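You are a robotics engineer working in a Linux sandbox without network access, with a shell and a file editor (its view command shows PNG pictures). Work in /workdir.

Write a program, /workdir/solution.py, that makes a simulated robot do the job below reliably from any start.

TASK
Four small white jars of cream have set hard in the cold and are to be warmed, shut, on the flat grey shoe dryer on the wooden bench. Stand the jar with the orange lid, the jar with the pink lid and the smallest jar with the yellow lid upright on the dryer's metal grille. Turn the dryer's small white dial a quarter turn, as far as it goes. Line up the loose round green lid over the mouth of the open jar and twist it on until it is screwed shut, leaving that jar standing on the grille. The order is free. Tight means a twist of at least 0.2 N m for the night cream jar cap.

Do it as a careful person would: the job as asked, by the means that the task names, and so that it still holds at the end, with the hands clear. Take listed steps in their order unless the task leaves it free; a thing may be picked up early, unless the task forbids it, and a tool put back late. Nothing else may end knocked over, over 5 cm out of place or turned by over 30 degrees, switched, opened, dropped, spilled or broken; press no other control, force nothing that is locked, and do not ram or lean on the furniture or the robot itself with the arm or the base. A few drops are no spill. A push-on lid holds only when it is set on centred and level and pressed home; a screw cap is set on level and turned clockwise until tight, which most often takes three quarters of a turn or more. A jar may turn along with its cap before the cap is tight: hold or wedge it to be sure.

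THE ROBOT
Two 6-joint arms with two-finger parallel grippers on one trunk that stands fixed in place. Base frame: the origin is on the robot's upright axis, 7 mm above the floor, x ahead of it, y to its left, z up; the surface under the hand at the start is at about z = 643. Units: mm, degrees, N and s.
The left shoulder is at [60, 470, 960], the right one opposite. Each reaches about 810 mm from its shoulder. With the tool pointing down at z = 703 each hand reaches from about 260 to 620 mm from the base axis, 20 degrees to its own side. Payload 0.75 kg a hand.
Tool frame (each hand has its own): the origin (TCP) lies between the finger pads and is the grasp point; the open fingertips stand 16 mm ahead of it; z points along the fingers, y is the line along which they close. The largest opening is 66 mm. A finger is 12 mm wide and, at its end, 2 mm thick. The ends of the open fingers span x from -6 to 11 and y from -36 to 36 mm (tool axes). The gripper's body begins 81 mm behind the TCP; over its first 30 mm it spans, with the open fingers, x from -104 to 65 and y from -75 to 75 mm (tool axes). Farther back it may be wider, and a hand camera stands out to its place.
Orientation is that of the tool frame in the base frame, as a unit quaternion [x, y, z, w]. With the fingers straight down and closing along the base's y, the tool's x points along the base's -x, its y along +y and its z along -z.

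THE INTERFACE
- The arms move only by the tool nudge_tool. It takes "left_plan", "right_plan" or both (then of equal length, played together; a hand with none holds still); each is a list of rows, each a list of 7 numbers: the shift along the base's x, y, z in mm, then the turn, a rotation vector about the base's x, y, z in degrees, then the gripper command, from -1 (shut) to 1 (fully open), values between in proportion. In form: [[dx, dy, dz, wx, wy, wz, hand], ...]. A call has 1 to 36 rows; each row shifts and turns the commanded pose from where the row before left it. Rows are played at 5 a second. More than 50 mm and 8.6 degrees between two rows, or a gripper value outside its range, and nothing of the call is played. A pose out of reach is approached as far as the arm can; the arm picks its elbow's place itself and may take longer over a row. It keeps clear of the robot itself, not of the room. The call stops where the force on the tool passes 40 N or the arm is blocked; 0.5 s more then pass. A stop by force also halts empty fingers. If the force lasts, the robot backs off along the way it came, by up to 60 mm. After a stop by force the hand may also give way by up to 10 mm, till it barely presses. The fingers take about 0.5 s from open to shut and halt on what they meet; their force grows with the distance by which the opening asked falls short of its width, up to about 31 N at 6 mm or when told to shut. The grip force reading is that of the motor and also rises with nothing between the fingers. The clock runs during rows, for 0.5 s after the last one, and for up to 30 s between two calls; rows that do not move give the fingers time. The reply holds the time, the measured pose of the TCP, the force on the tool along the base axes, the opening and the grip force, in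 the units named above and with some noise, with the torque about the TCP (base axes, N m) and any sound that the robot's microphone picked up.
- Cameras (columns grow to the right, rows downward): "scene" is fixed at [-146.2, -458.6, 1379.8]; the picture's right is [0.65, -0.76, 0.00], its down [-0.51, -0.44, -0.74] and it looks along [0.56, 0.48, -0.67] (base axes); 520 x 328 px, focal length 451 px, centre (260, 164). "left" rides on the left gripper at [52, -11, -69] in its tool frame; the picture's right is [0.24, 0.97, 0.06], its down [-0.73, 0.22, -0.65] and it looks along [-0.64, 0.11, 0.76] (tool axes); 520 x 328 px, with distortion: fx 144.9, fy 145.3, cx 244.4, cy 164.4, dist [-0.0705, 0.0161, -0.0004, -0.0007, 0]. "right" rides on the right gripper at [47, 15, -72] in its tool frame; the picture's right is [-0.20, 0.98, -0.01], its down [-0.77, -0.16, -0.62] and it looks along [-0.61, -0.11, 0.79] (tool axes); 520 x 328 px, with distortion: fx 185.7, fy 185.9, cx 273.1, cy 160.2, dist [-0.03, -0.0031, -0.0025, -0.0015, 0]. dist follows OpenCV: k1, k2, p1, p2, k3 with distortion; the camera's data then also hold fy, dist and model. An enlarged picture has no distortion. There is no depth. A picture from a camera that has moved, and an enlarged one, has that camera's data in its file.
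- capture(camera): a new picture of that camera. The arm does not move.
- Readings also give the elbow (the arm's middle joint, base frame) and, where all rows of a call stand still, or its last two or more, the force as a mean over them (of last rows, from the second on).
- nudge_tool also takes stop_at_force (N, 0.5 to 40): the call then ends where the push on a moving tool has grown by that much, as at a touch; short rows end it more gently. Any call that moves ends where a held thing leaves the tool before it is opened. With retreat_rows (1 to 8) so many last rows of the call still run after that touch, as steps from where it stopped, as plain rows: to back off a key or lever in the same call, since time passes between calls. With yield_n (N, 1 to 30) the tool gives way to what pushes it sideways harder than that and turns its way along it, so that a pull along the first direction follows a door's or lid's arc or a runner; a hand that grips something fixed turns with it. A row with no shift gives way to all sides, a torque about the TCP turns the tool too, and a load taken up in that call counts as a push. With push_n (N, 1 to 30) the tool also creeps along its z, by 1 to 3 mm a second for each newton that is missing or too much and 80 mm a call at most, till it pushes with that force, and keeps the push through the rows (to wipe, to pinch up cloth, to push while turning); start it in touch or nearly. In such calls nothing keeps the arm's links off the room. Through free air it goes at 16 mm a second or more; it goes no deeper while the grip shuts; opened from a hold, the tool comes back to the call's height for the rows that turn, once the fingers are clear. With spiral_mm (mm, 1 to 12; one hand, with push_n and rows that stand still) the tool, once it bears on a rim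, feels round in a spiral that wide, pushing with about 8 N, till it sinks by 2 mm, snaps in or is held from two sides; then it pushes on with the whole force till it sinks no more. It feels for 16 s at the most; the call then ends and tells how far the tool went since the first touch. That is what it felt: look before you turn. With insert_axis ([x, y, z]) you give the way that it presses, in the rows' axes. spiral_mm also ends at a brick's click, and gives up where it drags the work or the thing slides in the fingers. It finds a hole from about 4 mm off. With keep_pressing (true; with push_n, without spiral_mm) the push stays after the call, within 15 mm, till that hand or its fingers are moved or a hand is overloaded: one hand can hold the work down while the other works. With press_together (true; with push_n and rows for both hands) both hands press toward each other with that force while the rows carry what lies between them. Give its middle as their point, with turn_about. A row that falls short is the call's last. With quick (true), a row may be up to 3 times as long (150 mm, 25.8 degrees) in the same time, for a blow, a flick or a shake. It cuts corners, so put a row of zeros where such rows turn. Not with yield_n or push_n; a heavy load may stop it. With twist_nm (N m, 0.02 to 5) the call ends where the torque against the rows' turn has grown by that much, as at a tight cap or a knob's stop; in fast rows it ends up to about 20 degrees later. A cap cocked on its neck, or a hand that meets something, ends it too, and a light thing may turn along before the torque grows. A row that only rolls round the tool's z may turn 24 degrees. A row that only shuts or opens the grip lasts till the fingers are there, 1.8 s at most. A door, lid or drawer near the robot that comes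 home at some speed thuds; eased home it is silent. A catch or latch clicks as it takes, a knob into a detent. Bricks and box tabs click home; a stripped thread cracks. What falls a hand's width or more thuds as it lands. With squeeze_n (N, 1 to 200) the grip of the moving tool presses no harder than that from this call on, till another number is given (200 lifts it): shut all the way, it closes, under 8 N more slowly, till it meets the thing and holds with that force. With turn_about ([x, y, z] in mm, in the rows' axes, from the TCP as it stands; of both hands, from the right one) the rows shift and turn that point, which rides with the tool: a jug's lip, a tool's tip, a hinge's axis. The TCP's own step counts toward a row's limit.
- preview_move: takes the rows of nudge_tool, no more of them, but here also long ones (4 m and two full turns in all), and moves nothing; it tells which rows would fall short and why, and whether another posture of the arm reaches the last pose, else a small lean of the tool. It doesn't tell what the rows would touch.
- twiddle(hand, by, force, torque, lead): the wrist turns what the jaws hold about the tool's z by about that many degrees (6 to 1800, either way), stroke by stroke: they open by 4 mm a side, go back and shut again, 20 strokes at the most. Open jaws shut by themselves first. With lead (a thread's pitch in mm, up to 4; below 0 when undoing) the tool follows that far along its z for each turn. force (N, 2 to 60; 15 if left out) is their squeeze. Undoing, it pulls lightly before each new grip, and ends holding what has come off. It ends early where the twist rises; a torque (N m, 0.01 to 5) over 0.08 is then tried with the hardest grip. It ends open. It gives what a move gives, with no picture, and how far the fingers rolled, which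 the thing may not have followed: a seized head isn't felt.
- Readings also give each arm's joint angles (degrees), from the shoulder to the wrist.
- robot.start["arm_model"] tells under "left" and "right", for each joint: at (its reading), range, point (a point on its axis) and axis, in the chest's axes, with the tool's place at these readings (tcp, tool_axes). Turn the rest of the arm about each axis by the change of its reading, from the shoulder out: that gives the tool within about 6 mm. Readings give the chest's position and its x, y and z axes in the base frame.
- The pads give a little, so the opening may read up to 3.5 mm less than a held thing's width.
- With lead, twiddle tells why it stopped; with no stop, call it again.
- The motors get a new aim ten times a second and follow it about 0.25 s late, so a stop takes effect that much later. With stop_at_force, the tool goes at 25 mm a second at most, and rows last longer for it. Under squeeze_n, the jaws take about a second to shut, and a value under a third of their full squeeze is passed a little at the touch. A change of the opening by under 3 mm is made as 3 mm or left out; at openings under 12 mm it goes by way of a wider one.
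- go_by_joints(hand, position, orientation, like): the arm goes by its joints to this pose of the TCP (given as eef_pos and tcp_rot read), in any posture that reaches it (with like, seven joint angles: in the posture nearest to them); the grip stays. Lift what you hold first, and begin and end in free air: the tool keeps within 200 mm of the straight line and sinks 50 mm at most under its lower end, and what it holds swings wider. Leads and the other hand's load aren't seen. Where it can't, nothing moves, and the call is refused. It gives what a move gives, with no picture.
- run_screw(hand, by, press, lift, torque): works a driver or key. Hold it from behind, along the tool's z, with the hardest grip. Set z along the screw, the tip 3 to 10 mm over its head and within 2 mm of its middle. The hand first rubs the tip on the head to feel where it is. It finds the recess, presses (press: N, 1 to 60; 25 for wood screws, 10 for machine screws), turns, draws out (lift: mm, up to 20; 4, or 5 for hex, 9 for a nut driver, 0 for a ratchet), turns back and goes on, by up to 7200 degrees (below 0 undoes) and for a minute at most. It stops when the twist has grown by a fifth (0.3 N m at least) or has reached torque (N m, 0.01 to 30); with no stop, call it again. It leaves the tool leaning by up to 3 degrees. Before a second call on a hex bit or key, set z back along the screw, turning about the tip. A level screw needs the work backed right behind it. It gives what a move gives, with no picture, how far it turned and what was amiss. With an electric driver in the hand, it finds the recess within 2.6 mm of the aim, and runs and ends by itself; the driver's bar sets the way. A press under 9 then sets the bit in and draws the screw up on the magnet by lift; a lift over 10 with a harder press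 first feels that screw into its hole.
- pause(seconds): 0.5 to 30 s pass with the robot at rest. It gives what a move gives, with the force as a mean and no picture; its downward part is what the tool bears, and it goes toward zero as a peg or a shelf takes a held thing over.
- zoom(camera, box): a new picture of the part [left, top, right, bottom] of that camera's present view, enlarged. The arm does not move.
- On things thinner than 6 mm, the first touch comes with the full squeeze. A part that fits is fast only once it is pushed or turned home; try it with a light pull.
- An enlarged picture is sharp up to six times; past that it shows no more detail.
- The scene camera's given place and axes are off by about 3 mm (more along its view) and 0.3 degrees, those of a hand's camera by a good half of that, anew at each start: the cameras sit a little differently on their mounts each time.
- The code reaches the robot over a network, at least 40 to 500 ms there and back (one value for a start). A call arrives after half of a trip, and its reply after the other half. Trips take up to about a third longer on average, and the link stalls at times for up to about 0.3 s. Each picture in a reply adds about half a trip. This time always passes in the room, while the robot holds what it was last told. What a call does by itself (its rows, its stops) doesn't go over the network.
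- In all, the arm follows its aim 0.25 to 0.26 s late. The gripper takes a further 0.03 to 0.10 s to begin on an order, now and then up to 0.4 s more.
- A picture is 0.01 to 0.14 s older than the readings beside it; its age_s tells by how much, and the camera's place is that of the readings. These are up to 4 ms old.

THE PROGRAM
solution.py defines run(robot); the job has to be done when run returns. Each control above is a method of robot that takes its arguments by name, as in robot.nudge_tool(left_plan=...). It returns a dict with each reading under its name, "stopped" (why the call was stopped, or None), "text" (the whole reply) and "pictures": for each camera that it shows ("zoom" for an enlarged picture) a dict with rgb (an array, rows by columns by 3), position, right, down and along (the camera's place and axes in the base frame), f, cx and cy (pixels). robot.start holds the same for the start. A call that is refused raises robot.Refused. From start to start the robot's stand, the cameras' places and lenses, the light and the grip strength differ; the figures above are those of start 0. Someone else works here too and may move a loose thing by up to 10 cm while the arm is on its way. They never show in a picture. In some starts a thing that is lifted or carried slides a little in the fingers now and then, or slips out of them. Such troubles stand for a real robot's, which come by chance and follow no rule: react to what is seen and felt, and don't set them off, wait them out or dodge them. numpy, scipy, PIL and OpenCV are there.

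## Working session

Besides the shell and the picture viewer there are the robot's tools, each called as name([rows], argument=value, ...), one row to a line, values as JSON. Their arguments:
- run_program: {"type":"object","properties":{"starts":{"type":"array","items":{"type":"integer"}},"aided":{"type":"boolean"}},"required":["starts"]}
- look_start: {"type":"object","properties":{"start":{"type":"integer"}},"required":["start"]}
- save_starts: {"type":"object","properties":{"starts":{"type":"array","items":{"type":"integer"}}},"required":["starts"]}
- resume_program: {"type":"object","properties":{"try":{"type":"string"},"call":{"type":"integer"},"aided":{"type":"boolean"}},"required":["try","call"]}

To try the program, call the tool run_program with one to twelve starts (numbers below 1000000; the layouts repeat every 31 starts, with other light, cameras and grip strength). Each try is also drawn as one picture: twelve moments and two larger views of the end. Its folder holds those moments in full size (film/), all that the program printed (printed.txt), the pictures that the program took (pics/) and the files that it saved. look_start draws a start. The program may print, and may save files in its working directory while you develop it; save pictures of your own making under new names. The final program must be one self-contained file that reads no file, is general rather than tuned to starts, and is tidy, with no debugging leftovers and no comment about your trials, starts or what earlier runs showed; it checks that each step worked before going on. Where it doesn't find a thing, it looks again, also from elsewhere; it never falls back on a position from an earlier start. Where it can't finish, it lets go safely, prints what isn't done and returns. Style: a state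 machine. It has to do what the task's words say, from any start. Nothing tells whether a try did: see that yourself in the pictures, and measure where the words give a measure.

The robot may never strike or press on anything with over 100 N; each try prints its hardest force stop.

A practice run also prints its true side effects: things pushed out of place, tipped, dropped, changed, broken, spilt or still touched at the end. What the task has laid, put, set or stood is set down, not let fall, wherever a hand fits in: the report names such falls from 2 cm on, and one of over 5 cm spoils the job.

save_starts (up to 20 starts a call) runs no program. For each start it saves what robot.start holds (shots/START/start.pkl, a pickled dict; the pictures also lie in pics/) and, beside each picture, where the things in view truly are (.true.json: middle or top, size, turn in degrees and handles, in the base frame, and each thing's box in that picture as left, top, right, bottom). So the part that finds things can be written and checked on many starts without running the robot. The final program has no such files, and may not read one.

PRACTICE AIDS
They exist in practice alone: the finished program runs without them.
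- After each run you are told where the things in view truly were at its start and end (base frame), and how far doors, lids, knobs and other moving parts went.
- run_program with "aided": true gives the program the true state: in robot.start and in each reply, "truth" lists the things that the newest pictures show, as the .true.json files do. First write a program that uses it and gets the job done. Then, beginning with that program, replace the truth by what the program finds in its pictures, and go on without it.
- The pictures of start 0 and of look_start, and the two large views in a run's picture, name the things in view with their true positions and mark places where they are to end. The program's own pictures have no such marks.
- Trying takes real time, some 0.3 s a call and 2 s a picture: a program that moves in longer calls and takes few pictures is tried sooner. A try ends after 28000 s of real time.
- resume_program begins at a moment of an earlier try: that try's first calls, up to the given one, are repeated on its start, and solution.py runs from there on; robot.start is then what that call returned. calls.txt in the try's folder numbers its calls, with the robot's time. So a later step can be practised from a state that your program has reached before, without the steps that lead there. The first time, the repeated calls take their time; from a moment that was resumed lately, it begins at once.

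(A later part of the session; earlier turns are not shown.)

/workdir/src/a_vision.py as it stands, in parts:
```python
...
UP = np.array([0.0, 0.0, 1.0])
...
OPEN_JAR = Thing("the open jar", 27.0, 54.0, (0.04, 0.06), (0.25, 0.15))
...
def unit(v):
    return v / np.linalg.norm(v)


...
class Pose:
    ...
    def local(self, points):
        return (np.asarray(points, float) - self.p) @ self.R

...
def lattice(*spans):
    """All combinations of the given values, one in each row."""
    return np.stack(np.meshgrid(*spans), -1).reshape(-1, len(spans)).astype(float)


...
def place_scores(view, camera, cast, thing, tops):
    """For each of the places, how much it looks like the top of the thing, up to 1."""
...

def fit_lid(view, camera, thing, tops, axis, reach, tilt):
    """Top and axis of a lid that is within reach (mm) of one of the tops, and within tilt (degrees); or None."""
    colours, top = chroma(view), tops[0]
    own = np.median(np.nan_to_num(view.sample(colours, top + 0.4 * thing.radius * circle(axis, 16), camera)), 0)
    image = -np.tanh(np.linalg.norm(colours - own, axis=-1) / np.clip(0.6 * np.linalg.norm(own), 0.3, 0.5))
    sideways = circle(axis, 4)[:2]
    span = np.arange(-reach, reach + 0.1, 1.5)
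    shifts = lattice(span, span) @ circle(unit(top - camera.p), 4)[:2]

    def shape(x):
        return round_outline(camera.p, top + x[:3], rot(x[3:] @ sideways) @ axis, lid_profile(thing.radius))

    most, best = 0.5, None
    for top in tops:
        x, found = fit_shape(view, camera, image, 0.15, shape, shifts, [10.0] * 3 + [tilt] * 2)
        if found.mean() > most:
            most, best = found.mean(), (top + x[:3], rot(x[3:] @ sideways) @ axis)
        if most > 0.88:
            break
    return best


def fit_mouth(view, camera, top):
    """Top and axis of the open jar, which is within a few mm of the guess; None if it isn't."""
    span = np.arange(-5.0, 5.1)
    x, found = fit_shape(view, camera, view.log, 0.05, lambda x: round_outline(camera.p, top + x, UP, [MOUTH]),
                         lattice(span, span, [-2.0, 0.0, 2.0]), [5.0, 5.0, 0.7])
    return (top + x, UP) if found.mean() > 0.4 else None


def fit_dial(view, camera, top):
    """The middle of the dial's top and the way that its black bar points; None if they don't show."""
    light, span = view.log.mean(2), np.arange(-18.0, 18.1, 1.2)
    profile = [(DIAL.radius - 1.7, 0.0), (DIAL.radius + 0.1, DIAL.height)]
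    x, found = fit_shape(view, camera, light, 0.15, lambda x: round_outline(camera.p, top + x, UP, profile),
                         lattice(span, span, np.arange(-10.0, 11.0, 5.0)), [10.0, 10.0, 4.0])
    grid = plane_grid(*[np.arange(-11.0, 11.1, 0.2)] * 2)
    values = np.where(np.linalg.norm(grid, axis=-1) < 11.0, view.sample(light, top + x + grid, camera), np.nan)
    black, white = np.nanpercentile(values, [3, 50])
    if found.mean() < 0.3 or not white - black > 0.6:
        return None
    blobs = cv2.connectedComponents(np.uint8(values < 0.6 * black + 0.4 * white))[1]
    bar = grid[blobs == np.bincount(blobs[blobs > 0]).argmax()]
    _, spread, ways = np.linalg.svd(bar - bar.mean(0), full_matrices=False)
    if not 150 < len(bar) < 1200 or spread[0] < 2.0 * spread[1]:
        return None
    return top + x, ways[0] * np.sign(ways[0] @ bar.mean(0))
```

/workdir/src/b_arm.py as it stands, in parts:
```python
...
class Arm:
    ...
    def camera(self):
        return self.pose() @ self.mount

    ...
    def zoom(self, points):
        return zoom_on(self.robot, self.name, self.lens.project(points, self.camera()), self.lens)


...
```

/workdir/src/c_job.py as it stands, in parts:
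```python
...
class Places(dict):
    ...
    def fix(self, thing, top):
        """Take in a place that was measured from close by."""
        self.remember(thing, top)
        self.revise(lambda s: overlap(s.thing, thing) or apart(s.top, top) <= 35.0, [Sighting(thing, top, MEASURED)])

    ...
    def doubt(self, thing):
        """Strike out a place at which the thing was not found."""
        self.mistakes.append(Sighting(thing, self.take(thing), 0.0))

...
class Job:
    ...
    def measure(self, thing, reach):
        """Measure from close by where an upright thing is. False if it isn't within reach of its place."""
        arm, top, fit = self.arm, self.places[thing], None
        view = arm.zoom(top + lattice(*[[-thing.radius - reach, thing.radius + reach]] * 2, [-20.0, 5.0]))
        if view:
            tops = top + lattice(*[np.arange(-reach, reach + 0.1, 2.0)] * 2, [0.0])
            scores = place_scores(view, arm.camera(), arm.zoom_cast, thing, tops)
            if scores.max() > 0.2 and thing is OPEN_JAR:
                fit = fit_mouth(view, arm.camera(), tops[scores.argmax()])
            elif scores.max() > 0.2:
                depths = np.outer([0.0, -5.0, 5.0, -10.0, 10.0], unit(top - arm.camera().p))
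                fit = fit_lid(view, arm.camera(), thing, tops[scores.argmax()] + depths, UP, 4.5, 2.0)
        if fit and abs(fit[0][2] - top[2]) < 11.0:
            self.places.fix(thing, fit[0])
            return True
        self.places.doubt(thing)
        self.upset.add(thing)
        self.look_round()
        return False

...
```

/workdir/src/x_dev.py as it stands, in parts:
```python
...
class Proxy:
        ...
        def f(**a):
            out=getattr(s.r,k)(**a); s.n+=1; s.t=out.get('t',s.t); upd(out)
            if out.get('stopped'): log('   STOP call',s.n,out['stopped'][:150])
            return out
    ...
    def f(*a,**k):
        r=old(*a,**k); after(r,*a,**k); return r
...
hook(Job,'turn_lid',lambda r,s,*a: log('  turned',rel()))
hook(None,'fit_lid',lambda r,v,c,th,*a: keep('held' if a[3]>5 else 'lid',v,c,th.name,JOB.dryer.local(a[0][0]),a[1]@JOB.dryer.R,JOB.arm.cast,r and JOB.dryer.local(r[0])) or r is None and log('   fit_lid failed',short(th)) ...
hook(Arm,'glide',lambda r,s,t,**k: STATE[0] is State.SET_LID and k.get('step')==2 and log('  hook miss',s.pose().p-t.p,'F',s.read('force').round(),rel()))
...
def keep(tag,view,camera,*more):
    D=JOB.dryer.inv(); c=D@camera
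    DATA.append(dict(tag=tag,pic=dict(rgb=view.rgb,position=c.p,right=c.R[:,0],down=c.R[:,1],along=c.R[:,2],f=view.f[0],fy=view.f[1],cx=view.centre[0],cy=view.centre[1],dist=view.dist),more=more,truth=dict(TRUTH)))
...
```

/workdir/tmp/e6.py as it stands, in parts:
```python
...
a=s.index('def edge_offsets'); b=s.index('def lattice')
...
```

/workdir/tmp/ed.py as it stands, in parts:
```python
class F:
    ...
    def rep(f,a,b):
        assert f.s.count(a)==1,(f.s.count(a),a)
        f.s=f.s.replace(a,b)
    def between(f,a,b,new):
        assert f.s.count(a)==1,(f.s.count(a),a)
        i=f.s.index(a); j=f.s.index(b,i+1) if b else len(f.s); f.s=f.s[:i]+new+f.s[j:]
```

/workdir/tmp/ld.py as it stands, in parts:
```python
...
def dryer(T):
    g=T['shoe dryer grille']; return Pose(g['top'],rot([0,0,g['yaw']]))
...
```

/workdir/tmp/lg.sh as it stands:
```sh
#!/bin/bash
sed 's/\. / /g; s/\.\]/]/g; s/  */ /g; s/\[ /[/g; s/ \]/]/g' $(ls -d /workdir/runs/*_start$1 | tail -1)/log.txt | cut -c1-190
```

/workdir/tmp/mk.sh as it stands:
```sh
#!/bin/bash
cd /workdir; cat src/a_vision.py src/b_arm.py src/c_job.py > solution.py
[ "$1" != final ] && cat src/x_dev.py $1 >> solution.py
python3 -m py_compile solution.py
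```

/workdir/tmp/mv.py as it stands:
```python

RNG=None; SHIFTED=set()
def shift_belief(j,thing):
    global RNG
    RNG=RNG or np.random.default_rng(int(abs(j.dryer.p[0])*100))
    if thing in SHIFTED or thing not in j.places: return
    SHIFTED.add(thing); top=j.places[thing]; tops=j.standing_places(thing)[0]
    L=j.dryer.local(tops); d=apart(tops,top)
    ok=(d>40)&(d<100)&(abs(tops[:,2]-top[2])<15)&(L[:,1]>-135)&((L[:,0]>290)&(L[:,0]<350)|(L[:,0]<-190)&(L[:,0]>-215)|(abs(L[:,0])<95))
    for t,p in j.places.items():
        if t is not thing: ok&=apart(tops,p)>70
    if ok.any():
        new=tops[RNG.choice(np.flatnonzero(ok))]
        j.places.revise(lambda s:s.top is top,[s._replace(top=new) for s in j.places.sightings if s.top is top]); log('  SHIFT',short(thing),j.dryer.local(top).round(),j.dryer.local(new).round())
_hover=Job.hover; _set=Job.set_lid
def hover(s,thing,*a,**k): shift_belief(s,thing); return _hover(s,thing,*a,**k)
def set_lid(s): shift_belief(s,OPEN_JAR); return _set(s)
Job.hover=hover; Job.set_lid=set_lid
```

```bash
cd /workdir/tmp; cat > e1.py <<'E'
from ed import F
with F('a_vision.py') as f:
    f.rep("""    image = -np.tanh(np.linalg.norm(colours - own, axis=-1) / np.clip(0.6 * np.linalg.norm(own), 0.3, 0.5))
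""","""    shades = (colours @ own / (own @ own + 1e-6)).clip(1.0, 2.0)[..., None] * own  # a sheen may pale the top
    image = -np.tanh(np.linalg.norm(colours - shades, axis=-1) / np.clip(0.6 * np.linalg.norm(own), 0.3, 0.5))
""")
    f.rep('''def fit_dial(view''','''def locate(view, camera, cast, thing, guess, reach):
    """The exact top of an upright thing that stands within reach of the guess; None if none does."""
    offsets = lattice(*[np.arange(-reach, reach + 0.1, 2.0)] * 2, [0.0])
    scores = place_scores(view, camera, cast, thing, guess + offsets)
    depths = np.outer([0.0, -5.0, 5.0, -10.0, 10.0], unit(guess - camera.p))
    for i in (scores.argmax(), (scores * (np.linalg.norm(offsets, axis=1) < 7.0)).argmax()):
        if scores[i] > 0.15:
            top = guess + offsets[i]
            fit = fit_mouth(view, camera, top) if thing is OPEN_JAR else fit_lid(view, camera, thing, top + depths)
            if fit and abs(fit[0][2] - guess[2]) < 11.0:
                return fit[0]
    return None


def fit_dial(view''')
    f.rep("def fit_lid(view, camera, thing, tops, axis, reach, tilt):","def fit_lid(view, camera, thing, tops, axis=UP, reach=4.5, tilt=2.0):")
with F('c_job.py') as f:
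    f.between("        arm, top, fit = self.arm, self.places[thing], None\n","        self.places.doubt(thing)\n        self.upset.add(thing)","""        arm, guess = self.arm, self.places[thing]
        view = arm.zoom(guess + lattice(*[[-thing.radius - reach, thing.radius + reach]] * 2, [-20.0, 5.0]))
        top = view and locate(view, arm.camera(), arm.zoom_cast, thing, guess, reach)
        if top is not None:
            self.places.fix(thing, top)
            return True
""")
with F('x_dev.py') as f:
    f.rep("keep('held' if a[3]>5 else 'lid',v,c,th.name,JOB.dryer.local(a[0][0]),a[1]@JOB.dryer.R,","keep('held' if len(a)>1 else 'lid',v,c,th.name,JOB.dryer.local(a[0][0]),(a[1] if len(a)>1 else UP)@JOB.dryer.R,")
E
cat ed.py; python3 e1.py; cd ..; grep -n "def measure(" -A16 src/c_job.py; bash tmp/mk.sh tmp/mv.py
```

```text
class F:
    def __init__(f,p): f.p='/workdir/src/'+p; f.s=open(f.p).read()
    def __enter__(f): return f
    def __exit__(f,e,*a):
        if e is None: open(f.p,'w').write(f.s)
    def rep(f,a,b):
        assert f.s.count(a)==1,(f.s.count(a),a)
        f.s=f.s.replace(a,b)
    def between(f,a,b,new):
        assert f.s.count(a)==1,(f.s.count(a),a)
        i=f.s.index(a); j=f.s.index(b,i+1) if b else len(f.s); f.s=f.s[:i]+new+f.s[j:]
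471:    def measure(self, thing, reach):
472-        """Measure from close by where an upright thing is. False if it isn't within reach of its place."""
473-        arm, guess = self.arm, self.places[thing]
474-        view = arm.zoom(guess + lattice(*[[-thing.radius - reach, thing.radius + reach]] * 2, [-20.0, 5.0]))
475-        top = view and locate(view, arm.camera(), arm.zoom_cast, thing, guess, reach)
476-        if top is not None:
477-            self.places.fix(thing, top)
478-            return True
479-        self.places.doubt(thing)
480-        self.upset.add(thing)
481-        self.look_round()
482-        return False
483-
484-    def measure_lying(self, thing, axis=None):
485-        """The middle of the lid and the axis of a jar on its side, from close by."""
486-        arm, middle = self.arm, self.places[thing]
487-        middles = middle + lattice(*[np.arange(-40.0, 41.0, 2.0)] * 2, [0.0])
```

run_program(starts=[124,125,126,127,128,129], aided=true)

```text
start 124: the program ran to its end; ended at 520 s after 364 calls; force stops 0; side effects: none; picture: runs/041_start124/film.png
truly, at the start (base frame, mm): chest rub jar middle [382.0, -360.0, 668.0], turned -165.0 degrees; shoe dryer grille top [492.0, -51.0, 693.0], turned -85.0 degrees; lip balm jar middle [501.0, -360.0, 657.0], turned -158.0 degrees; face cream jar middle [363.0, 136.0, 667.0], turned -175.0 degrees; shoe dryer dial middle [398.0, -245.0, 742.0], turned to 0.0 degrees (shut 0.0, open 90.0); night cream jar middle [390.0, 20.0, 720.0], turned -175.0 degrees; chest rub jar cap middle [382.0, -360.0, 691.0], turned -165.0 degrees; face cream jar cap middle [363.0, 136.0, 689.0], turned -175.0 degrees; lip balm jar cap middle [501.0, -360.0, 669.0], turned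 -158.0 degrees; night cream jar cap middle [405.0, -149.0, 699.0], turned -175.0 degrees; shoe polisher switch middle [441.0, -527.0, 733.0], slid to -0.0 (shut 0.0, open 12.0); shoe dryer middle [495.0, -86.0, 688.0], turned -85.0 degrees; shoe polisher middle [526.0, -620.0, 743.0], turned -85.0 degrees; shoe dryer plug middle [738.0, -311.0, 843.0], turned -85.0 degrees; rubber duck middle [629.0, 146.0, 680.0], turned -175.0 degrees; shoe dryer cord middle [712.0, -298.0, 699.0]
truly, at the end (base frame, mm): chest rub jar middle [471.0, -112.0, 718.0], turned 168.0 degrees; shoe dryer grille top [492.0, -51.0, 693.0], turned -85.0 degrees; lip balm jar middle [395.0, -160.0, 707.0], turned -99.0 degrees; face cream jar middle [498.0, 51.0, 717.0], turned -111.0 degrees; shoe dryer dial middle [398.0, -245.0, 742.0], turned to 90.0 degrees (shut 0.0, open 90.0); night cream jar middle [400.0, 21.0, 720.0], turned 60.0 degrees; lip balm jar cap middle [395.0, -160.0, 719.0], turned -99.0 degrees; shoe polisher switch middle [441.0, -527.0, 733.0], slid to -0.0 (shut 0.0, open 12.0); chest rub jar cap middle [471.0, -112.0, 741.0], turned 168.0 degrees; shoe polisher middle [526.0, -620.0, 743.0], turned -85.0 degrees; night cream jar cap middle [400.0, 21.0, 745.0], turned -93.0 degrees
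truly, parts that move: shoe dryer dial turns from 0 (shut) to 90 (open) degrees: 0 at the start, 0 to 90 on the way, 90 at the end; shoe polisher switch slides from 0 (shut) to 12 (open) mm: -0 at the start, -0 to -0 on the way, -0 at the end; polisher brush turns from 0 (shut) to 360 (open) degrees: 0 at the start, 0 to 0 on the way, 0 at the end
BRING_NEAR: the open jar is not seen where it was set down
the lid takes a twist of 0.33 N m
the dial stands at 89 degrees

start 125: the program ran to its end; ended at 467 s after 408 calls; force stops 1, the hardest at 40 N; side effects: none; picture: runs/041_start125/film.png
truly, at the start (base frame, mm): chest rub jar middle [415.0, -341.0, 668.0], turned -155.0 degrees; shoe dryer grille top [491.0, -31.0, 693.0], turned -83.0 degrees; lip balm jar middle [523.0, -325.0, 657.0], turned -170.0 degrees; face cream jar middle [341.0, 146.0, 667.0], turned -166.0 degrees; shoe dryer dial middle [405.0, -228.0, 742.0], turned to 0.0 degrees (shut 0.0, open 90.0); night cream jar middle [387.0, 37.0, 720.0], turned -173.0 degrees; face cream jar cap middle [341.0, 146.0, 689.0], turned -166.0 degrees; night cream jar cap middle [408.0, -132.0, 699.0], turned -173.0 degrees; chest rub jar cap middle [415.0, -341.0, 691.0], turned -155.0 degrees; shoe dryer middle [496.0, -66.0, 688.0], turned -83.0 degrees; rubber duck middle [591.0, 168.0, 680.0], turned -179.0 degrees; lip balm jar cap middle [523.0, -325.0, 669.0], turned -170.0 degrees; shoe polisher switch middle [457.0, -508.0, 733.0], slid to -0.0 (shut 0.0, open 12.0); shoe dryer plug middle [747.0, -282.0, 843.0], turned -83.0 degrees; shoe polisher middle [545.0, -598.0, 743.0], turned -83.0 degrees; shoe dryer cord middle [720.0, -269.0, 699.0]
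truly, at the end (base frame, mm): chest rub jar middle [455.0, -96.0, 718.0], turned 178.0 degrees; shoe dryer grille top [491.0, -31.0, 693.0], turned -83.0 degrees; lip balm jar middle [386.0, -42.0, 707.0], turned -84.0 degrees; face cream jar middle [473.0, 68.0, 717.0], turned -131.0 degrees; shoe dryer dial middle [405.0, -228.0, 742.0], turned to 90.0 degrees (shut 0.0, open 90.0); night cream jar middle [377.0, 40.0, 720.0], turned 58.0 degrees; shoe polisher middle [545.0, -598.0, 743.0], turned -83.0 degrees; polisher brush middle [554.0, -672.0, 778.0], turned to -0.0 degrees (shut 0.0, open 360.0); night cream jar cap middle [377.0, 40.0, 745.0], turned -90.0 degrees; face cream jar cap middle [473.0, 68.0, 739.0], turned -131.0 degrees
truly, parts that move: shoe dryer dial turns from 0 (shut) to 90 (open) degrees: 0 at the start, 0 to 90 on the way, 90 at the end; shoe polisher switch slides from 0 (shut) to 12 (open) mm: -0 at the start, -0 to -0 on the way, -0 at the end; polisher brush turns from 0 (shut) to 360 (open) degrees: -0 at the start, -0 to -0 on the way, -0 at the end
BRING_NEAR: stopped in row 3 (left hand): the force on the tool passed its limit at 40 N (the readings are from after the stop); the commanded pose is now the measured one
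the lid takes a twist of 0.36 N m
the dial stands at 90 degrees

start 126: the program ran to its end; ended at 475 s after 342 calls; force stops 0; side effects: none; picture: runs/041_start126/film.png
truly, at the start (base frame, mm): chest rub jar middle [361.0, -437.0, 668.0], turned -160.0 degrees; shoe dryer grille top [480.0, -119.0, 692.0], turned -89.0 degrees; lip balm jar middle [481.0, -418.0, 657.0], turned -178.0 degrees; face cream jar middle [358.0, 75.0, 667.0], turned -175.0 degrees; shoe dryer dial middle [374.0, -307.0, 741.0], turned to 0.0 degrees (shut 0.0, open 90.0); night cream jar middle [384.0, -41.0, 719.0], turned -179.0 degrees; night cream jar cap middle [387.0, -211.0, 698.0], turned -179.0 degrees; chest rub jar cap middle [361.0, -437.0, 691.0], turned -160.0 degrees; face cream jar cap middle [358.0, 75.0, 689.0], turned -175.0 degrees; lip balm jar cap middle [481.0, -418.0, 669.0], turned -178.0 degrees; shoe dryer middle [481.0, -154.0, 687.0], turned -89.0 degrees; shoe polisher switch middle [399.0, -591.0, 732.0], slid to -0.0 (shut 0.0, open 12.0); shoe dryer plug middle [709.0, -394.0, 842.0], turned -89.0 degrees; shoe polisher middle [478.0, -690.0, 742.0], turned -89.0 degrees; shoe dryer cord middle [684.0, -379.0, 698.0]; rubber duck middle [619.0, 78.0, 680.0], turned 157.0 degrees
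truly, at the end (base frame, mm): chest rub jar middle [517.0, -197.0, 718.0], turned -137.0 degrees; lip balm jar middle [377.0, -218.0, 707.0], turned -117.0 degrees; face cream jar middle [393.0, -23.0, 717.0], turned -153.0 degrees; shoe dryer dial middle [373.0, -306.0, 741.0], turned to 90.0 degrees (shut 0.0, open 90.0); night cream jar middle [436.0, -140.0, 719.0], turned 62.0 degrees; lip balm jar cap middle [377.0, -218.0, 719.0], turned -117.0 degrees; night cream jar cap middle [436.0, -140.0, 744.0], turned -77.0 degrees; face cream jar cap middle [393.0, -23.0, 739.0], turned -153.0 degrees; chest rub jar cap middle [517.0, -197.0, 741.0], turned -137.0 degrees
truly, parts that move: shoe dryer dial turns from 0 (shut) to 90 (open) degrees: 0 at the start, 0 to 90 on the way, 90 at the end; shoe polisher switch slides from 0 (shut) to 12 (open) mm: -0 at the start, -0 to -0 on the way, -0 at the end
SET_LID: the open jar is not where it was
the lid takes a twist of 0.35 N m
the dial stands at 89 degrees

start 127: the program ran to its end; ended at 437 s after 291 calls; force stops 0; side effects: none; picture: runs/041_start127/film.png
truly, at the start (base frame, mm): chest rub jar middle [319.0, -387.0, 672.0], turned 173.0 degrees; shoe dryer grille top [424.0, -86.0, 697.0], turned -86.0 degrees; lip balm jar middle [422.0, -393.0, 661.0], turned 167.0 degrees; face cream jar middle [295.0, 100.0, 671.0], turned 170.0 degrees; shoe dryer dial middle [325.0, -278.0, 746.0], turned to 0.0 degrees (shut 0.0, open 90.0); night cream jar middle [324.0, -12.0, 724.0], turned -176.0 degrees; face cream jar cap middle [295.0, 100.0, 693.0], turned 170.0 degrees; shoe dryer plug middle [663.0, -352.0, 847.0], turned -86.0 degrees; night cream jar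 cap middle [334.0, -182.0, 703.0], turned -176.0 degrees; shoe dryer middle [426.0, -121.0, 692.0], turned -86.0 degrees; lip balm jar cap middle [422.0, -393.0, 673.0], turned 167.0 degrees; shoe polisher switch middle [361.0, -561.0, 737.0], slid to -0.0 (shut 0.0, open 12.0); chest rub jar cap middle [319.0, -387.0, 695.0], turned 173.0 degrees; shoe polisher middle [444.0, -656.0, 747.0], turned -86.0 degrees; shoe dryer cord middle [638.0, -338.0, 703.0]; rubber duck middle [545.0, 109.0, 684.0], turned -136.0 degrees
truly, at the end (base frame, mm): chest rub jar middle [401.0, -148.0, 722.0], turned -109.0 degrees; shoe dryer grille top [424.0, -86.0, 697.0], turned -86.0 degrees; lip balm jar middle [505.0, -161.0, 711.0], turned -171.0 degrees; face cream jar middle [433.0, 15.0, 721.0], turned -153.0 degrees; shoe dryer dial middle [325.0, -278.0, 746.0], turned to 90.0 degrees (shut 0.0, open 90.0); night cream jar middle [321.0, -4.0, 724.0], turned 68.0 degrees; shoe polisher switch middle [361.0, -561.0, 737.0], slid to -0.0 (shut 0.0, open 12.0); shoe polisher middle [444.0, -656.0, 747.0], turned -86.0 degrees; polisher brush middle [448.0, -730.0, 782.0], turned to -0.0 degrees (shut 0.0, open 360.0); night cream jar cap middle [321.0, -4.0, 749.0], turned -100.0 degrees; shoe dryer plug middle [663.0, -352.0, 847.0], turned -86.0 degrees; chest rub jar cap middle [401.0, -148.0, 745.0], turned -109.0 degrees; face cream jar cap middle [433.0, 15.0, 743.0], turned -153.0 degrees
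truly, parts that move: shoe dryer dial turns from 0 (shut) to 90 (open) degrees: 0 at the start, 0 to 90 on the way, 90 at the end; shoe polisher switch slides from 0 (shut) to 12 (open) mm: -0 at the start, -0 to -0 on the way, -0 at the end; polisher brush turns from 0 (shut) to 360 (open) degrees: -0 at the start, -0 to -0 on the way, -0 at the end
SET_LID: the open jar is not where it was
the lid takes a twist of 0.31 N m
the dial stands at 89 degrees

start 128: the program ran to its end; ended at 645 s after 556 calls; force stops 1, the hardest at 40 N; side effects: none; picture: runs/041_start128/film.png
truly, at the start (base frame, mm): chest rub jar middle [343.0, -392.0, 669.0], turned -166.0 degrees; shoe dryer grille top [476.0, -107.0, 694.0], turned -93.0 degrees; lip balm jar middle [432.0, -407.0, 658.0], turned -169.0 degrees; face cream jar middle [362.0, 90.0, 668.0], turned 160.0 degrees; shoe dryer dial middle [356.0, -286.0, 743.0], turned to 0.0 degrees (shut 0.0, open 90.0); night cream jar middle [385.0, -22.0, 721.0], turned 177.0 degrees; face cream jar cap middle [362.0, 90.0, 690.0], turned 160.0 degrees; chest rub jar cap middle [343.0, -392.0, 692.0], turned -166.0 degrees; shoe polisher switch middle [359.0, -571.0, 734.0], slid to -0.0 (shut 0.0, open 12.0); lip balm jar cap middle [432.0, -407.0, 670.0], turned -169.0 degrees; rubber duck middle [619.0, 73.0, 681.0], turned -159.0 degrees; shoe polisher middle [430.0, -675.0, 744.0], turned -93.0 degrees; night cream jar cap middle [376.0, -192.0, 700.0], turned 177.0 degrees; shoe dryer plug middle [684.0, -399.0, 844.0], turned -93.0 degrees; shoe dryer middle [474.0, -142.0, 689.0], turned -93.0 degrees; shoe dryer cord middle [660.0, -382.0, 700.0]
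truly, at the end (base frame, mm): chest rub jar middle [446.0, -166.0, 719.0], turned 166.0 degrees; shoe dryer grille top [476.0, -107.0, 694.0], turned -93.0 degrees; lip balm jar middle [525.0, -209.0, 708.0], turned -70.0 degrees; face cream jar middle [477.0, -11.0, 718.0], turned -140.0 degrees; shoe dryer dial middle [356.0, -286.0, 743.0], turned to 90.0 degrees (shut 0.0, open 90.0); night cream jar middle [365.0, -42.0, 721.0], turned 163.0 degrees; shoe polisher switch middle [359.0, -571.0, 734.0], slid to -0.0 (shut 0.0, open 12.0); shoe polisher middle [430.0, -675.0, 744.0], turned -93.0 degrees; polisher brush middle [426.0, -750.0, 779.0], turned to 0.0 degrees (shut 0.0, open 360.0)
truly, parts that move: shoe dryer dial turns from 0 (shut) to 90 (open) degrees: 0 at the start, 0 to 90 on the way, 90 at the end; shoe polisher switch slides from 0 (shut) to 12 (open) mm: -0 at the start, -0 to -0 on the way, -0 at the end; polisher brush turns from 0 (shut) to 360 (open) degrees: 0 at the start, 0 to 0 on the way, 0 at the end
SET_LID: stopped in row 2 (right hand): the held thing left the tool; the commanded pose is now the measured one
RECOVER: the green lid has slipped out
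TIGHTEN: the jar with the green lid is not to be seen
the dial stands at 90 degrees
TIGHTEN: stopped in row 4 (right hand): the force on the tool passed its limit at 40 N (the readings are from after the stop); the commanded pose is now the measured one
BRING_NEAR: the jar with the green lid is not to be seen
BRING_NEAR: the green lid is not to be seen
BRING_NEAR: the green lid is not to be seen
Not done: screw the green lid on tight
Not done: stand the jar with the green lid on the grille

start 129: the program ran to its end; ended at 424 s after 287 calls; force stops 0; side effects: none; picture: runs/041_start129/film.png
truly, at the start (base frame, mm): chest rub jar middle [632.0, 297.0, 684.0], turned -129.0 degrees; shoe dryer grille top [511.0, 604.0, 708.0], turned -47.0 degrees; lip balm jar middle [701.0, 376.0, 673.0], turned -134.0 degrees; face cream jar middle [304.0, 670.0, 683.0], turned -146.0 degrees; shoe dryer dial middle [558.0, 394.0, 757.0], turned to 0.0 degrees (shut 0.0, open 90.0); night cream jar middle [387.0, 597.0, 735.0], turned -137.0 degrees; night cream jar cap middle [504.0, 474.0, 714.0], turned -137.0 degrees; face cream jar cap middle [304.0, 670.0, 705.0], turned -146.0 degrees; shoe dryer middle [535.0, 579.0, 703.0], turned -47.0 degrees; chest rub jar cap middle [632.0, 297.0, 707.0], turned -129.0 degrees
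truly, at the end (base frame, mm): chest rub jar middle [534.0, 543.0, 734.0], turned -106.0 degrees; shoe dryer grille top [511.0, 605.0, 708.0], turned -47.0 degrees; lip balm jar middle [591.0, 627.0, 723.0], turned 174.0 degrees; face cream jar middle [478.0, 659.0, 733.0], turned 109.0 degrees; shoe dryer dial middle [557.0, 395.0, 757.0], turned to 90.0 degrees (shut 0.0, open 90.0); night cream jar middle [395.0, 603.0, 735.0], turned 95.0 degrees; night cream jar cap middle [395.0, 603.0, 760.0], turned -43.0 degrees; chest rub jar cap middle [534.0, 543.0, 757.0], turned -106.0 degrees; face cream jar cap middle [478.0, 659.0, 755.0], turned 109.0 degrees
truly, parts that move: shoe dryer dial turns from 0 (shut) to 90 (open) degrees: 0 at the start, 0 to 90 on the way, 90 at the end; shoe polisher switch slides from 0 (shut) to 12 (open) mm: -0 at the start, -0 to -0 on the way, -0 at the end; polisher brush turns from 0 (shut) to 360 (open) degrees: 0 at the start, 0 to 0 on the way, 0 at the end
SET_LID: the open jar is not where it was
the lid takes a twist of 0.26 N m
the dial stands at 90 degrees
```

```bash
cd /workdir; bash tmp/lg.sh 128 | grep -v "correct\|noted" | sed -n 12,90p | cut -c1-170
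```

```text
 plan right [88 -93 26] lean 0 q [39 39 102 6 40 -4] gap 10.0
 measure green [89.7 -95.6 12.3] err [-0.4 -0.2 0.1]
 measure green [89.4 -95.7 12.4] err [-0.7 -0.3 0.2]
 shut 55.0 grip 32.7
 load [3.2 0 5.5] [-0.1 0 -57] w 55.0 err [0 -0.4 -1]
 SHIFT open [-81 -96 54] [-33 -93 54]
== SET_LID call 38 t 34.6 cpu 4
 weak spot 0.16
 measure open [-70.1 -95.8 54.6] err [10 -0.5 0.6]
 load [3.2 -0 5.6] [-0.1 0 -57] w 54.8 err [1.7 0.9 0.2]
 STOP call 49 stopped in row 2 (right hand): the held thing left the tool; the commanded pose is now the measured one
>> SET_LID: stopped in row 2 (right hand): the held thing left the tool; the commanded pose is now the measured one
== RECOVER call 49 t 45.6 cpu 5
>> RECOVER: the green lid has slipped out
== BRING_NEAR call 51 t 49.0 cpu 5
== TIGHTEN call 51 t 49.0 cpu 5
 SHIFT greenJ [-70 -96 64] [-66 -27 58]
 plan right [-66 -27 74] lean 0 q [46 62 43 5 76 -45] gap 58.0
 weak spot 0.11
 lying spot 0.00 [-215.1 -71.5 -28]
 lying spot 0.45 [6.9 -5.5 22]
 measure greenJ FAILED true at [-6.9 -117.5 12.2]
 plan right [12 -147 74] lean 0 q [51 35 96 5 49 -45] gap 58.0
 lying spot 0.35 [6.9 0.5 22]
 lying spot 0.45 [15.9 -14.5 22]
 measure greenJ FAILED true at [-6.9 -117.5 12.2]
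>> TIGHTEN: the jar with the green lid is not to be seen
== RECOVER call 64 t 58.3 cpu 9
== CHECK_JAR call 66 t 63.7 cpu 9
== TAKE_JAR call 66 t 63.7 cpu 9
 SHIFT orange [291 -120 5] [342 -93 5]
 plan right [340 -91 -14] lean 10 q [6 38 120 -3 32 -24] gap 18.0
 weak spot 0.11
 lying spot 0.19 [-3.6 -14.1 -23]
 lying spot 0.00 [-215.1 -71.5 -28]
 lying spot 0.33 [-0.6 18.9 -23]
 lying spot 0.46 [6.9 -23.5 22]
 measure orange FAILED true at [291.6 -117.9 4.2]
 plan right [288 -119 -13] lean 0 q [14 35 130 5 16 -55] gap 19.0
 measure orange [291.5 -119.8 3.2] err [-0.1 -1.9 -1]
 measure orange [291.5 -119.8 3.3] err [-0.1 -1.9 -1]
 shut 46.9 grip 32.8
 load [3.8 -0.1 -18.4] [-0.2 -0 -57] w 46.9 err [-0.7 -0.8 -1.6]
== STAND_JAR call 87 t 87.6 cpu 14
 plan right [57 -24 46] lean 0 q [36 46 81 5 53 -5] gap 30.0
 load [3.7 -0 -18.2] [-0.2 -0 -57] w 46.9 err [-0.3 -0.1 -0.3]
 measure orange [60.4 -27.3 54.5] err [-0.1 -0.4 0.3]
== CHECK_JAR call 99 t 101.7 cpu 15
== TAKE_JAR call 99 t 101.7 cpu 15
 SHIFT yellow [303 -33 -17] [306 -111 -17]
 plan right [305 -108 -25] lean 10 q [10 40 121 6 30 -5] gap 9.0
 weak spot 0.06
 lying spot 0.00 [-215.1 -71.5 -28]
 lying spot 0.49 [4.1 7.2 -7]
 lying spot 0.46 [12.9 -5.5 22]
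 lying spot 0.12 [-475.9 196.2 -7]
 measure yellow FAILED true at [301.9 -28.2 -17.8]
 plan right [302 -30 -24] lean 0 q [7 42 111 5 27 -5] gap 10.0
 measure yellow [301.7 -29 -19.1] err [-0.2 -0.8 -1.3]
 measure yellow [301.4 -29 -18.8] err [-0.5 -0.7 -1.1]
 shut 34.5 grip 32.7
 load [4.3 -0 -10.1] [-0.3 0 -57] w 34.5 err [-0.7 -0.5 -1.7]
== STAND_JAR call 119 t 124.7 cpu 20
 plan right [96 52 33] lean 0 q [27 54 67 6 59 -85] gap 17.0
 load [4.4 -0.1 -10.3] [-0.3 0 -57] w 34.5 err [-0.4 -0.2 0.5]
 measure yellow [99.7 54.5 33.1] err [0.5 0.2 0.8]
== CHECK_JAR call 131 t 140.0 cpu 20
== TAKE_JAR call 131 t 140.0 cpu 20
 SHIFT pink [-192 -123 3] [-198 -63 3]
 plan left [-194 -62 -13] lean 28 q [38 52 90 51 26 -91] gap 18.0
 plan left [-105 -105 103] lean 8 q [55 47 68 -0 57 -0] gap 34.0
 fit_mount failed
 plan left [-90 -118 103] lean 8 q [58 48 65 -4 59 25] gap 34.0
 agree 0.33 [-15.4 4.8 0.3]
 agree 1.76 [4.6 3.8 0.3]
 agree -0.44 [24.5 2.8 0.3]
 weak spot 0.19
 fit_lid failed pink
 lying spot 0.28 [22.8 -10.8 -17]
```

View /workdir/runs/041_start128/film.png

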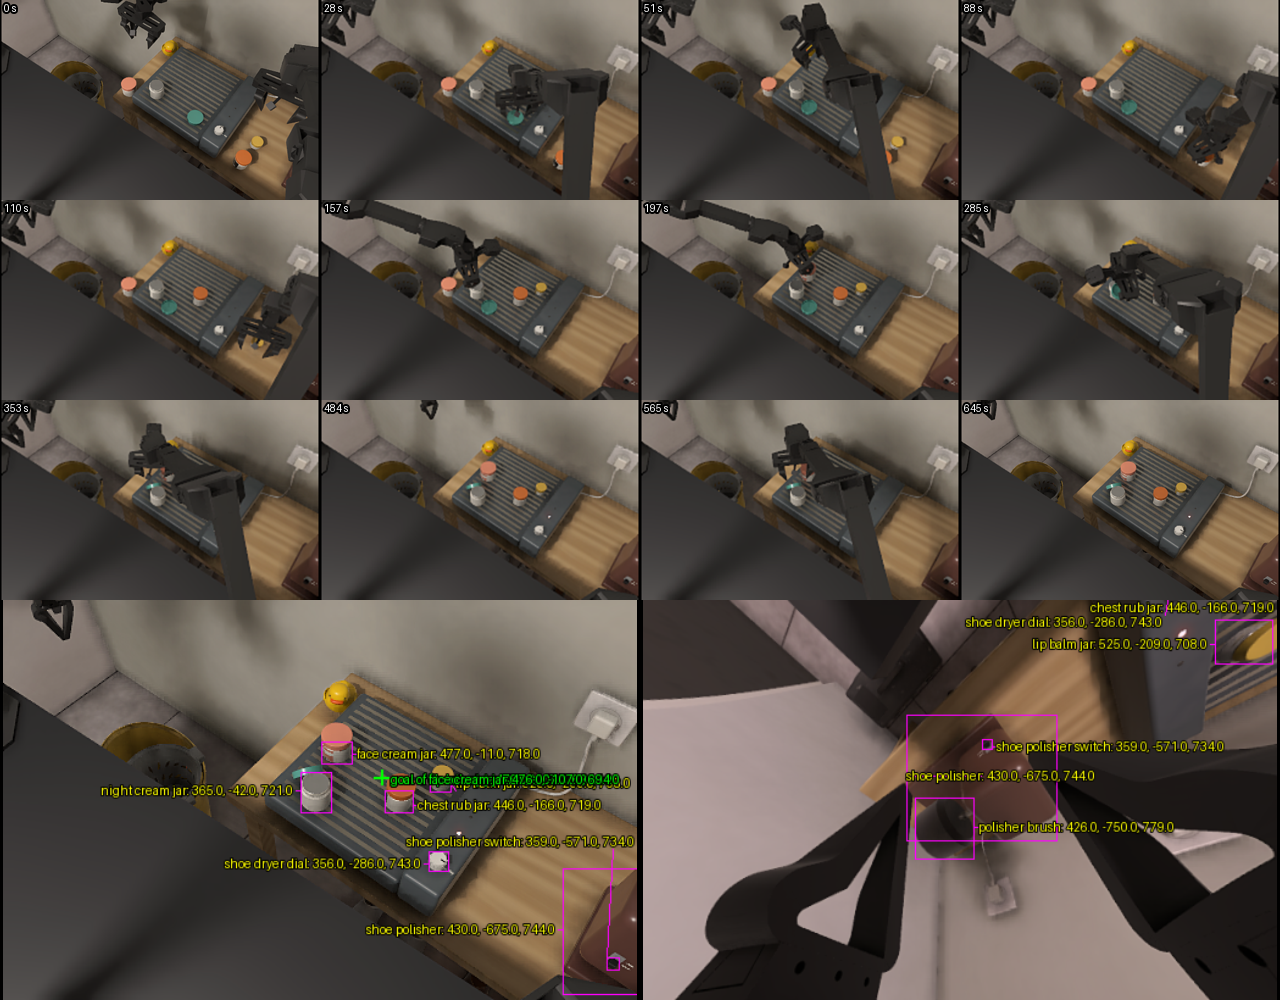

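```bash
cd /workdir; bash tmp/lg.sh 128 | grep -v "correct\|lying spot" | awk '/dial stands/{p=1} p' | sed 's/orange\[[^]]*\]e[0-9]* //; s/yellow\[[^]]*\]e[0-9]* //; s/pink\[[^]]*\]e[0-9]* //' | head -75 | cut -c1-150
```

```text
>> the dial stands at 90 degrees
== BRING_NEAR call 203 t 237.9 cpu 28
 plan right [-6 -118 28] lean 0 q [49 46 87 6 48 -5] gap 13.0
 measure green [-5.6 -117.9 13.8] err [1.3 -0.4 1.5]
 measure green [-6.1 -118.2 13.1] err [0.8 -0.7 0.8]
 plan right [-9 -116 27] lean 0 q [49 47 85 6 49 -5] gap 11.0
 measure green [-5.4 -118.1 12.2] err [1.5 -0.6 -0]
 measure green [-6.1 -118 12.1] err [0.7 -0.5 -0.1]
 shut 55.0 grip 33.1
 load [2.8 0.4 6.9] [-5 3.5 -56.7] w 55.0 err [-0.1 -0.1 -1.1]
 plan right [-1 -105 30] lean 6 q [46 44 90 11 42 -11] gap 11.0
 load [2.7 0.3 7] [-5 3.5 -56.7] w 55.0 err [0.7 0.2 -0.5]
 measure green [1.4 -107.7 12.8] err [0.7 0.5 0.6]
== TAKE_LID call 236 t 269.8 cpu 31
 plan right [-1 -106 26] lean 0 q [48 47 85 6 49 -5] gap 10.0
 measure green [0.6 -108.1 12.6] err [-0 0 0.3]
 measure green [0.5 -108.4 12.4] err [-0.2 -0.2 0.1]
 shut 55.0 grip 32.5
 load [3 0.1 6.5] [-5.2 1.6 -56.7] w 55.0 err [-0.3 -0.1 -0.5]
== SET_LID call 247 t 280.1 cpu 32
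 measure open [-79.7 -94.8 54.8] err [0.4 0.5 0.8]
 load [3 0.2 6.6] [-5.2 1.6 -56.7] w 55.0 err [1.1 -1 -0.1]
 hook miss [-0.2 -0.3 1.9] F [-12 -15 8] jar [-90 -89] cap [-80 -94 66] t158 rel 38
 hook miss [0.6 1.7 3.5] F [-12 -16 10] jar [-94 -88] cap [-84 -93 64] t165 rel 39
 hook miss [0.4 2 4.8] F [-13 -17 15] jar [-95 -88] cap [-87 -92 62] t172 rel 40
 load [2.8 0.1 7.1] [-5.2 1.6 -56.7] w 55.0 err [0.3 -0.2 -0.5]
== SET_LID call 267 t 299.7 cpu 33
 measure open [-91.4 -88.6 55] err [1.1 0.4 1]
 load [2.8 -0.5 8] [-5.2 1.6 -56.7] w 55.0 err [0 -0.1 -2]
 hook miss [-0.1 -1.2 0] F [-12 -15 6] jar [-101 -83] cap [-90 -88 65] t159 rel 40
 hook miss [1.5 0.4 1.6] F [-14 -17 6] jar [-104 -82] cap [-94 -85 64] t166 rel 40
 hook miss [1.3 0.3 3] F [-16 -21 9] jar [-104 -82] cap [-96 -84 62] t172 rel 40
 hook miss [1.3 1 4.6] F [-16 -20 12] jar [-105 -82] cap [-98 -84 61] t177 rel 40
 hook miss [2.3 2.5 5.1] F [-17 -20 13] jar [-105 -82] cap [-99 -83 60] t180 rel 40
 load [2.5 -1 9.6] [-3.7 -1.2 -56.9] w 55.0 err [-1.7 0.1 -3.1]
== SCREW call 292 t 325.1 cpu 34
 MOVED night cream jar [-86 -79 27] to [-74 -80 27] tilt 0 call 295
 MOVED night cream jar [-74 -80 27] to [-62 -84 27] tilt 0 call 296
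 MOVED night cream jar [-62 -84 27] to [-52 -92 27] tilt 0 call 297
 turned jar [-59 -114] cap [-101 -88 49] t153 rel 260
 MOVED night cream jar cap [-94 -91 49] to [-90 -93 27] tilt 120 call 302
== TIGHTEN call 303 t 343.6 cpu 34
 plan right [-100 -83 79] lean 0 q [52 59 47 5 74 -65] gap 19.0
 STOP call 305 stopped in row 4 (right hand): the force on the tool passed its limit at 40 N (the readings are from after the stop); the commanded pos
>> TIGHTEN: stopped in row 4 (right hand): the force on the tool passed its limit at 40 N (the readings are from after the stop); the commanded pose i
== RECOVER call 305 t 345.9 cpu 34
== BRING_NEAR call 307 t 348.5 cpu 34
 plan right [-103 -80 46] lean 16 q [54 53 69 -3 44 22] gap 19.0
 weak spot 0.07
 noted open[-60 -114]e0
 noted open[-60 -114]e0
 measure greenJ FAILED true at [-96.4 -90.2 33.2]
>> BRING_NEAR: the jar with the green lid is not to be seen
== RECOVER call 313 t 353.7 cpu 37
== BRING_NEAR call 315 t 358.6 cpu 37
 noted open[-60 -114]e0
 plan right [310 -109 140] lean 0 q [9 6 130 5 45 -5] gap 56.0
 noted open[-60 -114]e0
 noted open[-60 -114]e0
 plan left [-227 -99 140] lean 0 q [44 33 86 5 61 -1] gap 133.0
 noted open[-60 -114]e0
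 noted open[-60 -114]e0
 plan right [30 -87 190] lean 0 q [44 28 84 6 69 -5] gap 120.0
 noted open[-60 -114]e0
 noted open[-60 -114]e0
 plan right [325 20 140] lean 0 q [3 24 101 5 56 -5] gap 43.0
 noted open[-60 -114]e0
 noted open[-60 -114]e0
 plan left [-237 15 133] lean 8 q [36 44 67 5 61 -1] gap 103.0
 noted green[-84 -87]e24 open[-60 -114]e0
 noted green[-84 -87]e24 open[-60 -114]e0
 plan right [-86 -85 28] lean 0 q [51 61 53 6 66 5] gap 12.0
 weak spot 0.24
 fit_lid failed green
 noted open[-60 -114]e0
```

```bash
cd /workdir; for s in 124 125 126; do echo "#### $s"; bash tmp/lg.sh $s | grep -v "correct\|lying spot\|agree" | awk '/== SCREW/{exit} {print}' | sed 's/orange\[[^]]*\]e[0-9]* //; s/yellow\[[^]]*\]e[0-9]* //; s/pink\[[^]]*\]e[0-9]* //' | grep -v "hook miss" | head -48 | cut -c1-130; done
```

```text
#### 124
== SURVEY call 0 t 0 cpu 0
 noted green[93 -96]e3 open[-78 -96]e1
== BRING_NEAR call 8 t 8.3 cpu 1
 plan right [27 -52 110] lean 0 q [45 47 65 0 67 -0] gap 66.0
 SHIFT open [-78 -96 54] [-84 -9 54]
 plan left [-86 -10 70] lean 20 q [47 52 67 0 41 -0] gap 52.0
 plan left [-60 -58 94] lean 16 q [52 51 64 -0 50 -0] gap 22.0
 weak spot 0.05
 noted green[93 -96]e3 open[3 -36]e101
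 noted green[93 -96]e3 open[-78 -96]e1
 measure open FAILED true at [-79.6 -95.4 54]
 plan left [-77 -95 70] lean 8 q [53 50 68 1 54 -0] gap 53.0
 measure open [-79.8 -95.2 54.8] err [-0.2 0.3 0.8]
 measure open [-80 -95.4 54] err [-0.4 0.1 -0]
 plan left [-76 -93 37] lean 20 q [53 49 82 1 30 -0] gap 19.0
 measure open [-79.4 -95.1 54.5] err [0.2 0.4 0.5]
 measure open [-79.7 -95.2 54.5] err [-0.1 0.2 0.5]
 shut 52.8 grip 20.5
 load [-0.8 0 -18.5] [-19.7 -0 -53.5] w 52.8 err [0.2 -0.5 0.7]
 plan left [-15 -104 46] lean 20 q [57 56 65 1 40 -0] gap 28.0
 load [-0.8 0 -18.5] [-19.7 -0 -53.5] w 52.8 err [-0.6 -1.4 0.8]
 noted green[93 -96]e3 open[-18 -105]e2
 noted green[93 -96]e3 open[-18 -105]e2
 measure open FAILED true at [-16.1 -104 54]
>> BRING_NEAR: the open jar is not seen where it was set down
== RECOVER call 72 t 87.9 cpu 7
== BRING_NEAR call 74 t 94.2 cpu 7
== TAKE_LID call 77 t 99.5 cpu 7
 SHIFT green [93 -96 12] [57 -114 12]
 plan right [54 -112 26] lean 0 q [46 46 87 4 46 -10] gap 10.0
 measure green [89.8 -95.7 12.2] err [-0.2 -0.5 -0.1]
 plan right [88 -93 26] lean 0 q [42 45 89 4 45 -0] gap 10.0
 measure green [89.8 -95.7 12.4] err [-0.2 -0.4 0.2]
 measure green [90 -96 13.5] err [-0.1 -0.8 1.2]
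 shut 55.4 grip 19.9
 load [3.9 0.2 6.2] [-0.3 -0.1 -57] w 55.4 err [-0.5 -1 -0.3]
== SET_LID call 94 t 119.2 cpu 8
 measure open [-15.3 -104 54.8] err [0.9 -0 0.8]
 load [4.1 0.2 6.6] [-0.3 -0.1 -57] w 55.4 err [2.3 -0.7 -0.8]
 load [3.1 0 5.9] [-0.3 -0.1 -57] w 55.4 err [-0 -0.6 -1.2]
#### 125
== SURVEY call 0 t 0 cpu 0
 noted green[90 -99]e4 open[-81 -96]e1
== BRING_NEAR call 9 t 7.9 cpu 1
 plan right [36 -64 103] lean 8 q [47 44 73 -0 55 -0] gap 70.0
 SHIFT open [-81 -96 54] [-60 -6 54]
 plan left [-61 -7 70] lean 16 q [46 54 61 0 48 -0] gap 52.0
 plan left [-96 -92 110] lean 0 q [52 45 69 0 65 -0] gap 63.0
 weak spot 0.06
 noted green[90 -96]e1
 noted green[90 -96]e1 open[-81 -96]e1
 measure open FAILED true at [-80.2 -94.9 54]
 plan left [-78 -94 70] lean 0 q [54 53 62 -2 65 -1] gap 54.0
 measure open [-79.7 -95 55.2] err [0.5 -0.1 1.2]
 measure open [-80.1 -95.3 54.7] err [0.1 -0.3 0.7]
 plan left [-76 -93 38] lean 20 q [54 47 86 -3 28 -1] gap 20.0
 measure open [-79.8 -95.4 54.6] err [0.3 -0.5 0.6]
 measure open [-82 -97.5 55.8] err [-1.9 -2.6 1.8]
 shut 52.8 grip 33.5
 load [-2 0 -18.4] [-19.5 0.1 -53.5] w 52.8 err [-2.1 -2.8 2.4]
 plan left [4 -105 46] lean 20 q [58 57 62 -3 41 -1] gap 28.0
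 load [-2 0 -18.4] [-19.5 0.1 -53.5] w 46.4 err [4.5 1.1 29.9]
 STOP call 74 stopped in row 3 (left hand): the force on the tool passed its limit at 40 N (the readings are from after the stop);
>> BRING_NEAR: stopped in row 3 (left hand): the force on the tool passed its limit at 40 N (the readings are from after the stop)
== RECOVER call 74 t 70.6 cpu 6
 load [-2 0 -18.4] [-19.5 0.1 -53.5] w 46.7 err [4.4 1.1 26.3]
 plan left [-36 -44 46] lean 20 q [52 56 65 -2 40 -1] gap 28.0
 load [-2 0 -18.4] [-19.5 0.1 -53.5] w 46.7 err [4.6 1.9 26.4]
 measure open [-37.5 -46 53.9] err [1.4 -0.4 -0.1]
== BRING_NEAR call 87 t 82.0 cpu 6
 plan right [-40 -43 37] lean 20 q [52 57 64 -1 39 -0] gap 19.0
 measure open [-38.4 -46.3 54.4] err [0.4 -0.7 0.4]
 measure open [-38.3 -46.5 54.7] err [0.6 -0.9 0.7]
 shut 52.5 grip 33.0
 load [-0.2 0 -18.4] [-20 0 -53.4] w 52.5 err [1.1 -2.3 0.5]
 plan right [-5 -102 47] lean 21 q [53 45 88 -1 26 -1] gap 28.0
 load [-0.2 0 -18.4] [-20 0 -53.4] w 52.5 err [1.3 -1.8 0.5]
 measure open [-5.7 -102.6 54.1] err [-0.1 0.5 0.1]
== TAKE_LID call 124 t 122.7 cpu 8
 SHIFT green [90 -96 13] [69 -48 13]
 plan right [67 -45 26] lean 0 q [44 57 65 -1 58 -1] gap 10.0
 weak spot 0.35
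 measure green [89.7 -95.4 12.9] err [-0.5 -0.7 0.6]
 plan right [88 -93 26] lean 0 q [45 48 83 -2 49 -0] gap 10.0
 measure green [89.6 -95.3 12.4] err [-0.5 -0.7 0.1]
 measure green [89.7 -95.8 12.4] err [-0.4 -1.1 0.2]
 shut 55.0 grip 33.0
 load [4.1 0.2 6.3] [-0.5 0.2 -57] w 55.0 err [-0.1 -0.9 -0.6]
== SET_LID call 142 t 139.0 cpu 9
#### 126
== SURVEY call 0 t 0 cpu 1
 noted green[90 -96]e1 open[-81 -93]e2
== BRING_NEAR call 11 t 12.4 cpu 1
 plan right [27 -52 110] lean 0 q [41 38 84 -0 59 -0] gap 68.0
== TAKE_LID call 16 t 18.8 cpu 2
 SHIFT green [90 -96 12] [12 -60 12]
 plan right [10 -57 26] lean 0 q [44 49 81 -2 50 0] gap 10.0
 weak spot 0.06
 noted open[-81 -93]e2
 noted green[93 -96]e3 open[-81 -93]e2
 measure green FAILED true at [90.4 -94.6 12.2]
 plan right [91 -94 26] lean 0 q [39 39 104 -2 37 -10] gap 10.0
 measure green [89.8 -95.7 12.5] err [-0.6 -1.1 0.2]
 measure green [90.3 -96 12.1] err [-0.1 -1.5 -0.2]
 shut 54.6 grip 28.4
 load [3.1 0.2 5.1] [0 0.2 -57] w 54.6 err [-0.3 -1.3 -1.2]
 SHIFT open [-81 -93 54] [6 -75 54]
== SET_LID call 35 t 39.6 cpu 4
 weak spot 0.07
 noted open[-114 -33]e70
 noted open[-114 -33]e70
 measure open FAILED true at [-79.7 -94.6 54]
>> SET_LID: the open jar is not where it was
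== RECOVER call 42 t 45.3 cpu 5
 load [2.3 -0.6 5.6] [0 0.2 -57] w 54.6 err [-0 -1.6 -0.7]
 plan right [78 -5 28] lean 0 q [34 49 80 -2 51 0] gap 12.0
 load [3.2 0.2 5.2] [0 0.2 -57] w 54.6 err [-0.2 -1.4 -1.3]
 measure green [78.8 -5.4 11.4] err [-1.1 -1 -0.9]
== BRING_NEAR call 53 t 62.7 cpu 7
 plan right [-113 -34 70] lean 16 q [51 54 62 -2 48 1] gap 52.0
 weak spot 0.15
 noted green[79 -5]e1 pink[-195 -120]e1
 noted green[79 -5]e1 open[-81 -93]e2
 measure open FAILED true at [-79.7 -94.6 54]
 plan right [-84 -91 70] lean 0 q [53 53 64 -3 64 1] gap 54.0
 measure open [-80 -95.3 54.9] err [-0.4 -0.7 0.9]
 MOVED night cream jar [-83 -93 24] to [8 -53 24] tilt 0 call 65
 weak spot 0.06
 noted green[79 -5]e1 pink[-195 -120]e1
 noted green[79 -5]e1 open[12 -54]e0
 measure open FAILED true at [11.1 -54.2 54]
 plan right [10 -51 70] lean 0 q [43 45 79 -3 56 1] gap 47.0
 measure open [10.7 -54.8 54.9] err [-0.4 -0.6 0.9]
 measure open [10.9 -55.4 54.5] err [-0.2 -1.2 0.5]
== TAKE_LID call 78 t 89.2 cpu 10
 plan right [79 -2 25] lean 0 q [34 50 79 -3 51 40] gap 9.0
 measure green [79.3 -5.9 12.4] err [-0.7 -1.5 0.1]
 measure green [79.6 -5.7 12.4] err [-0.4 -1.3 0.2]
```

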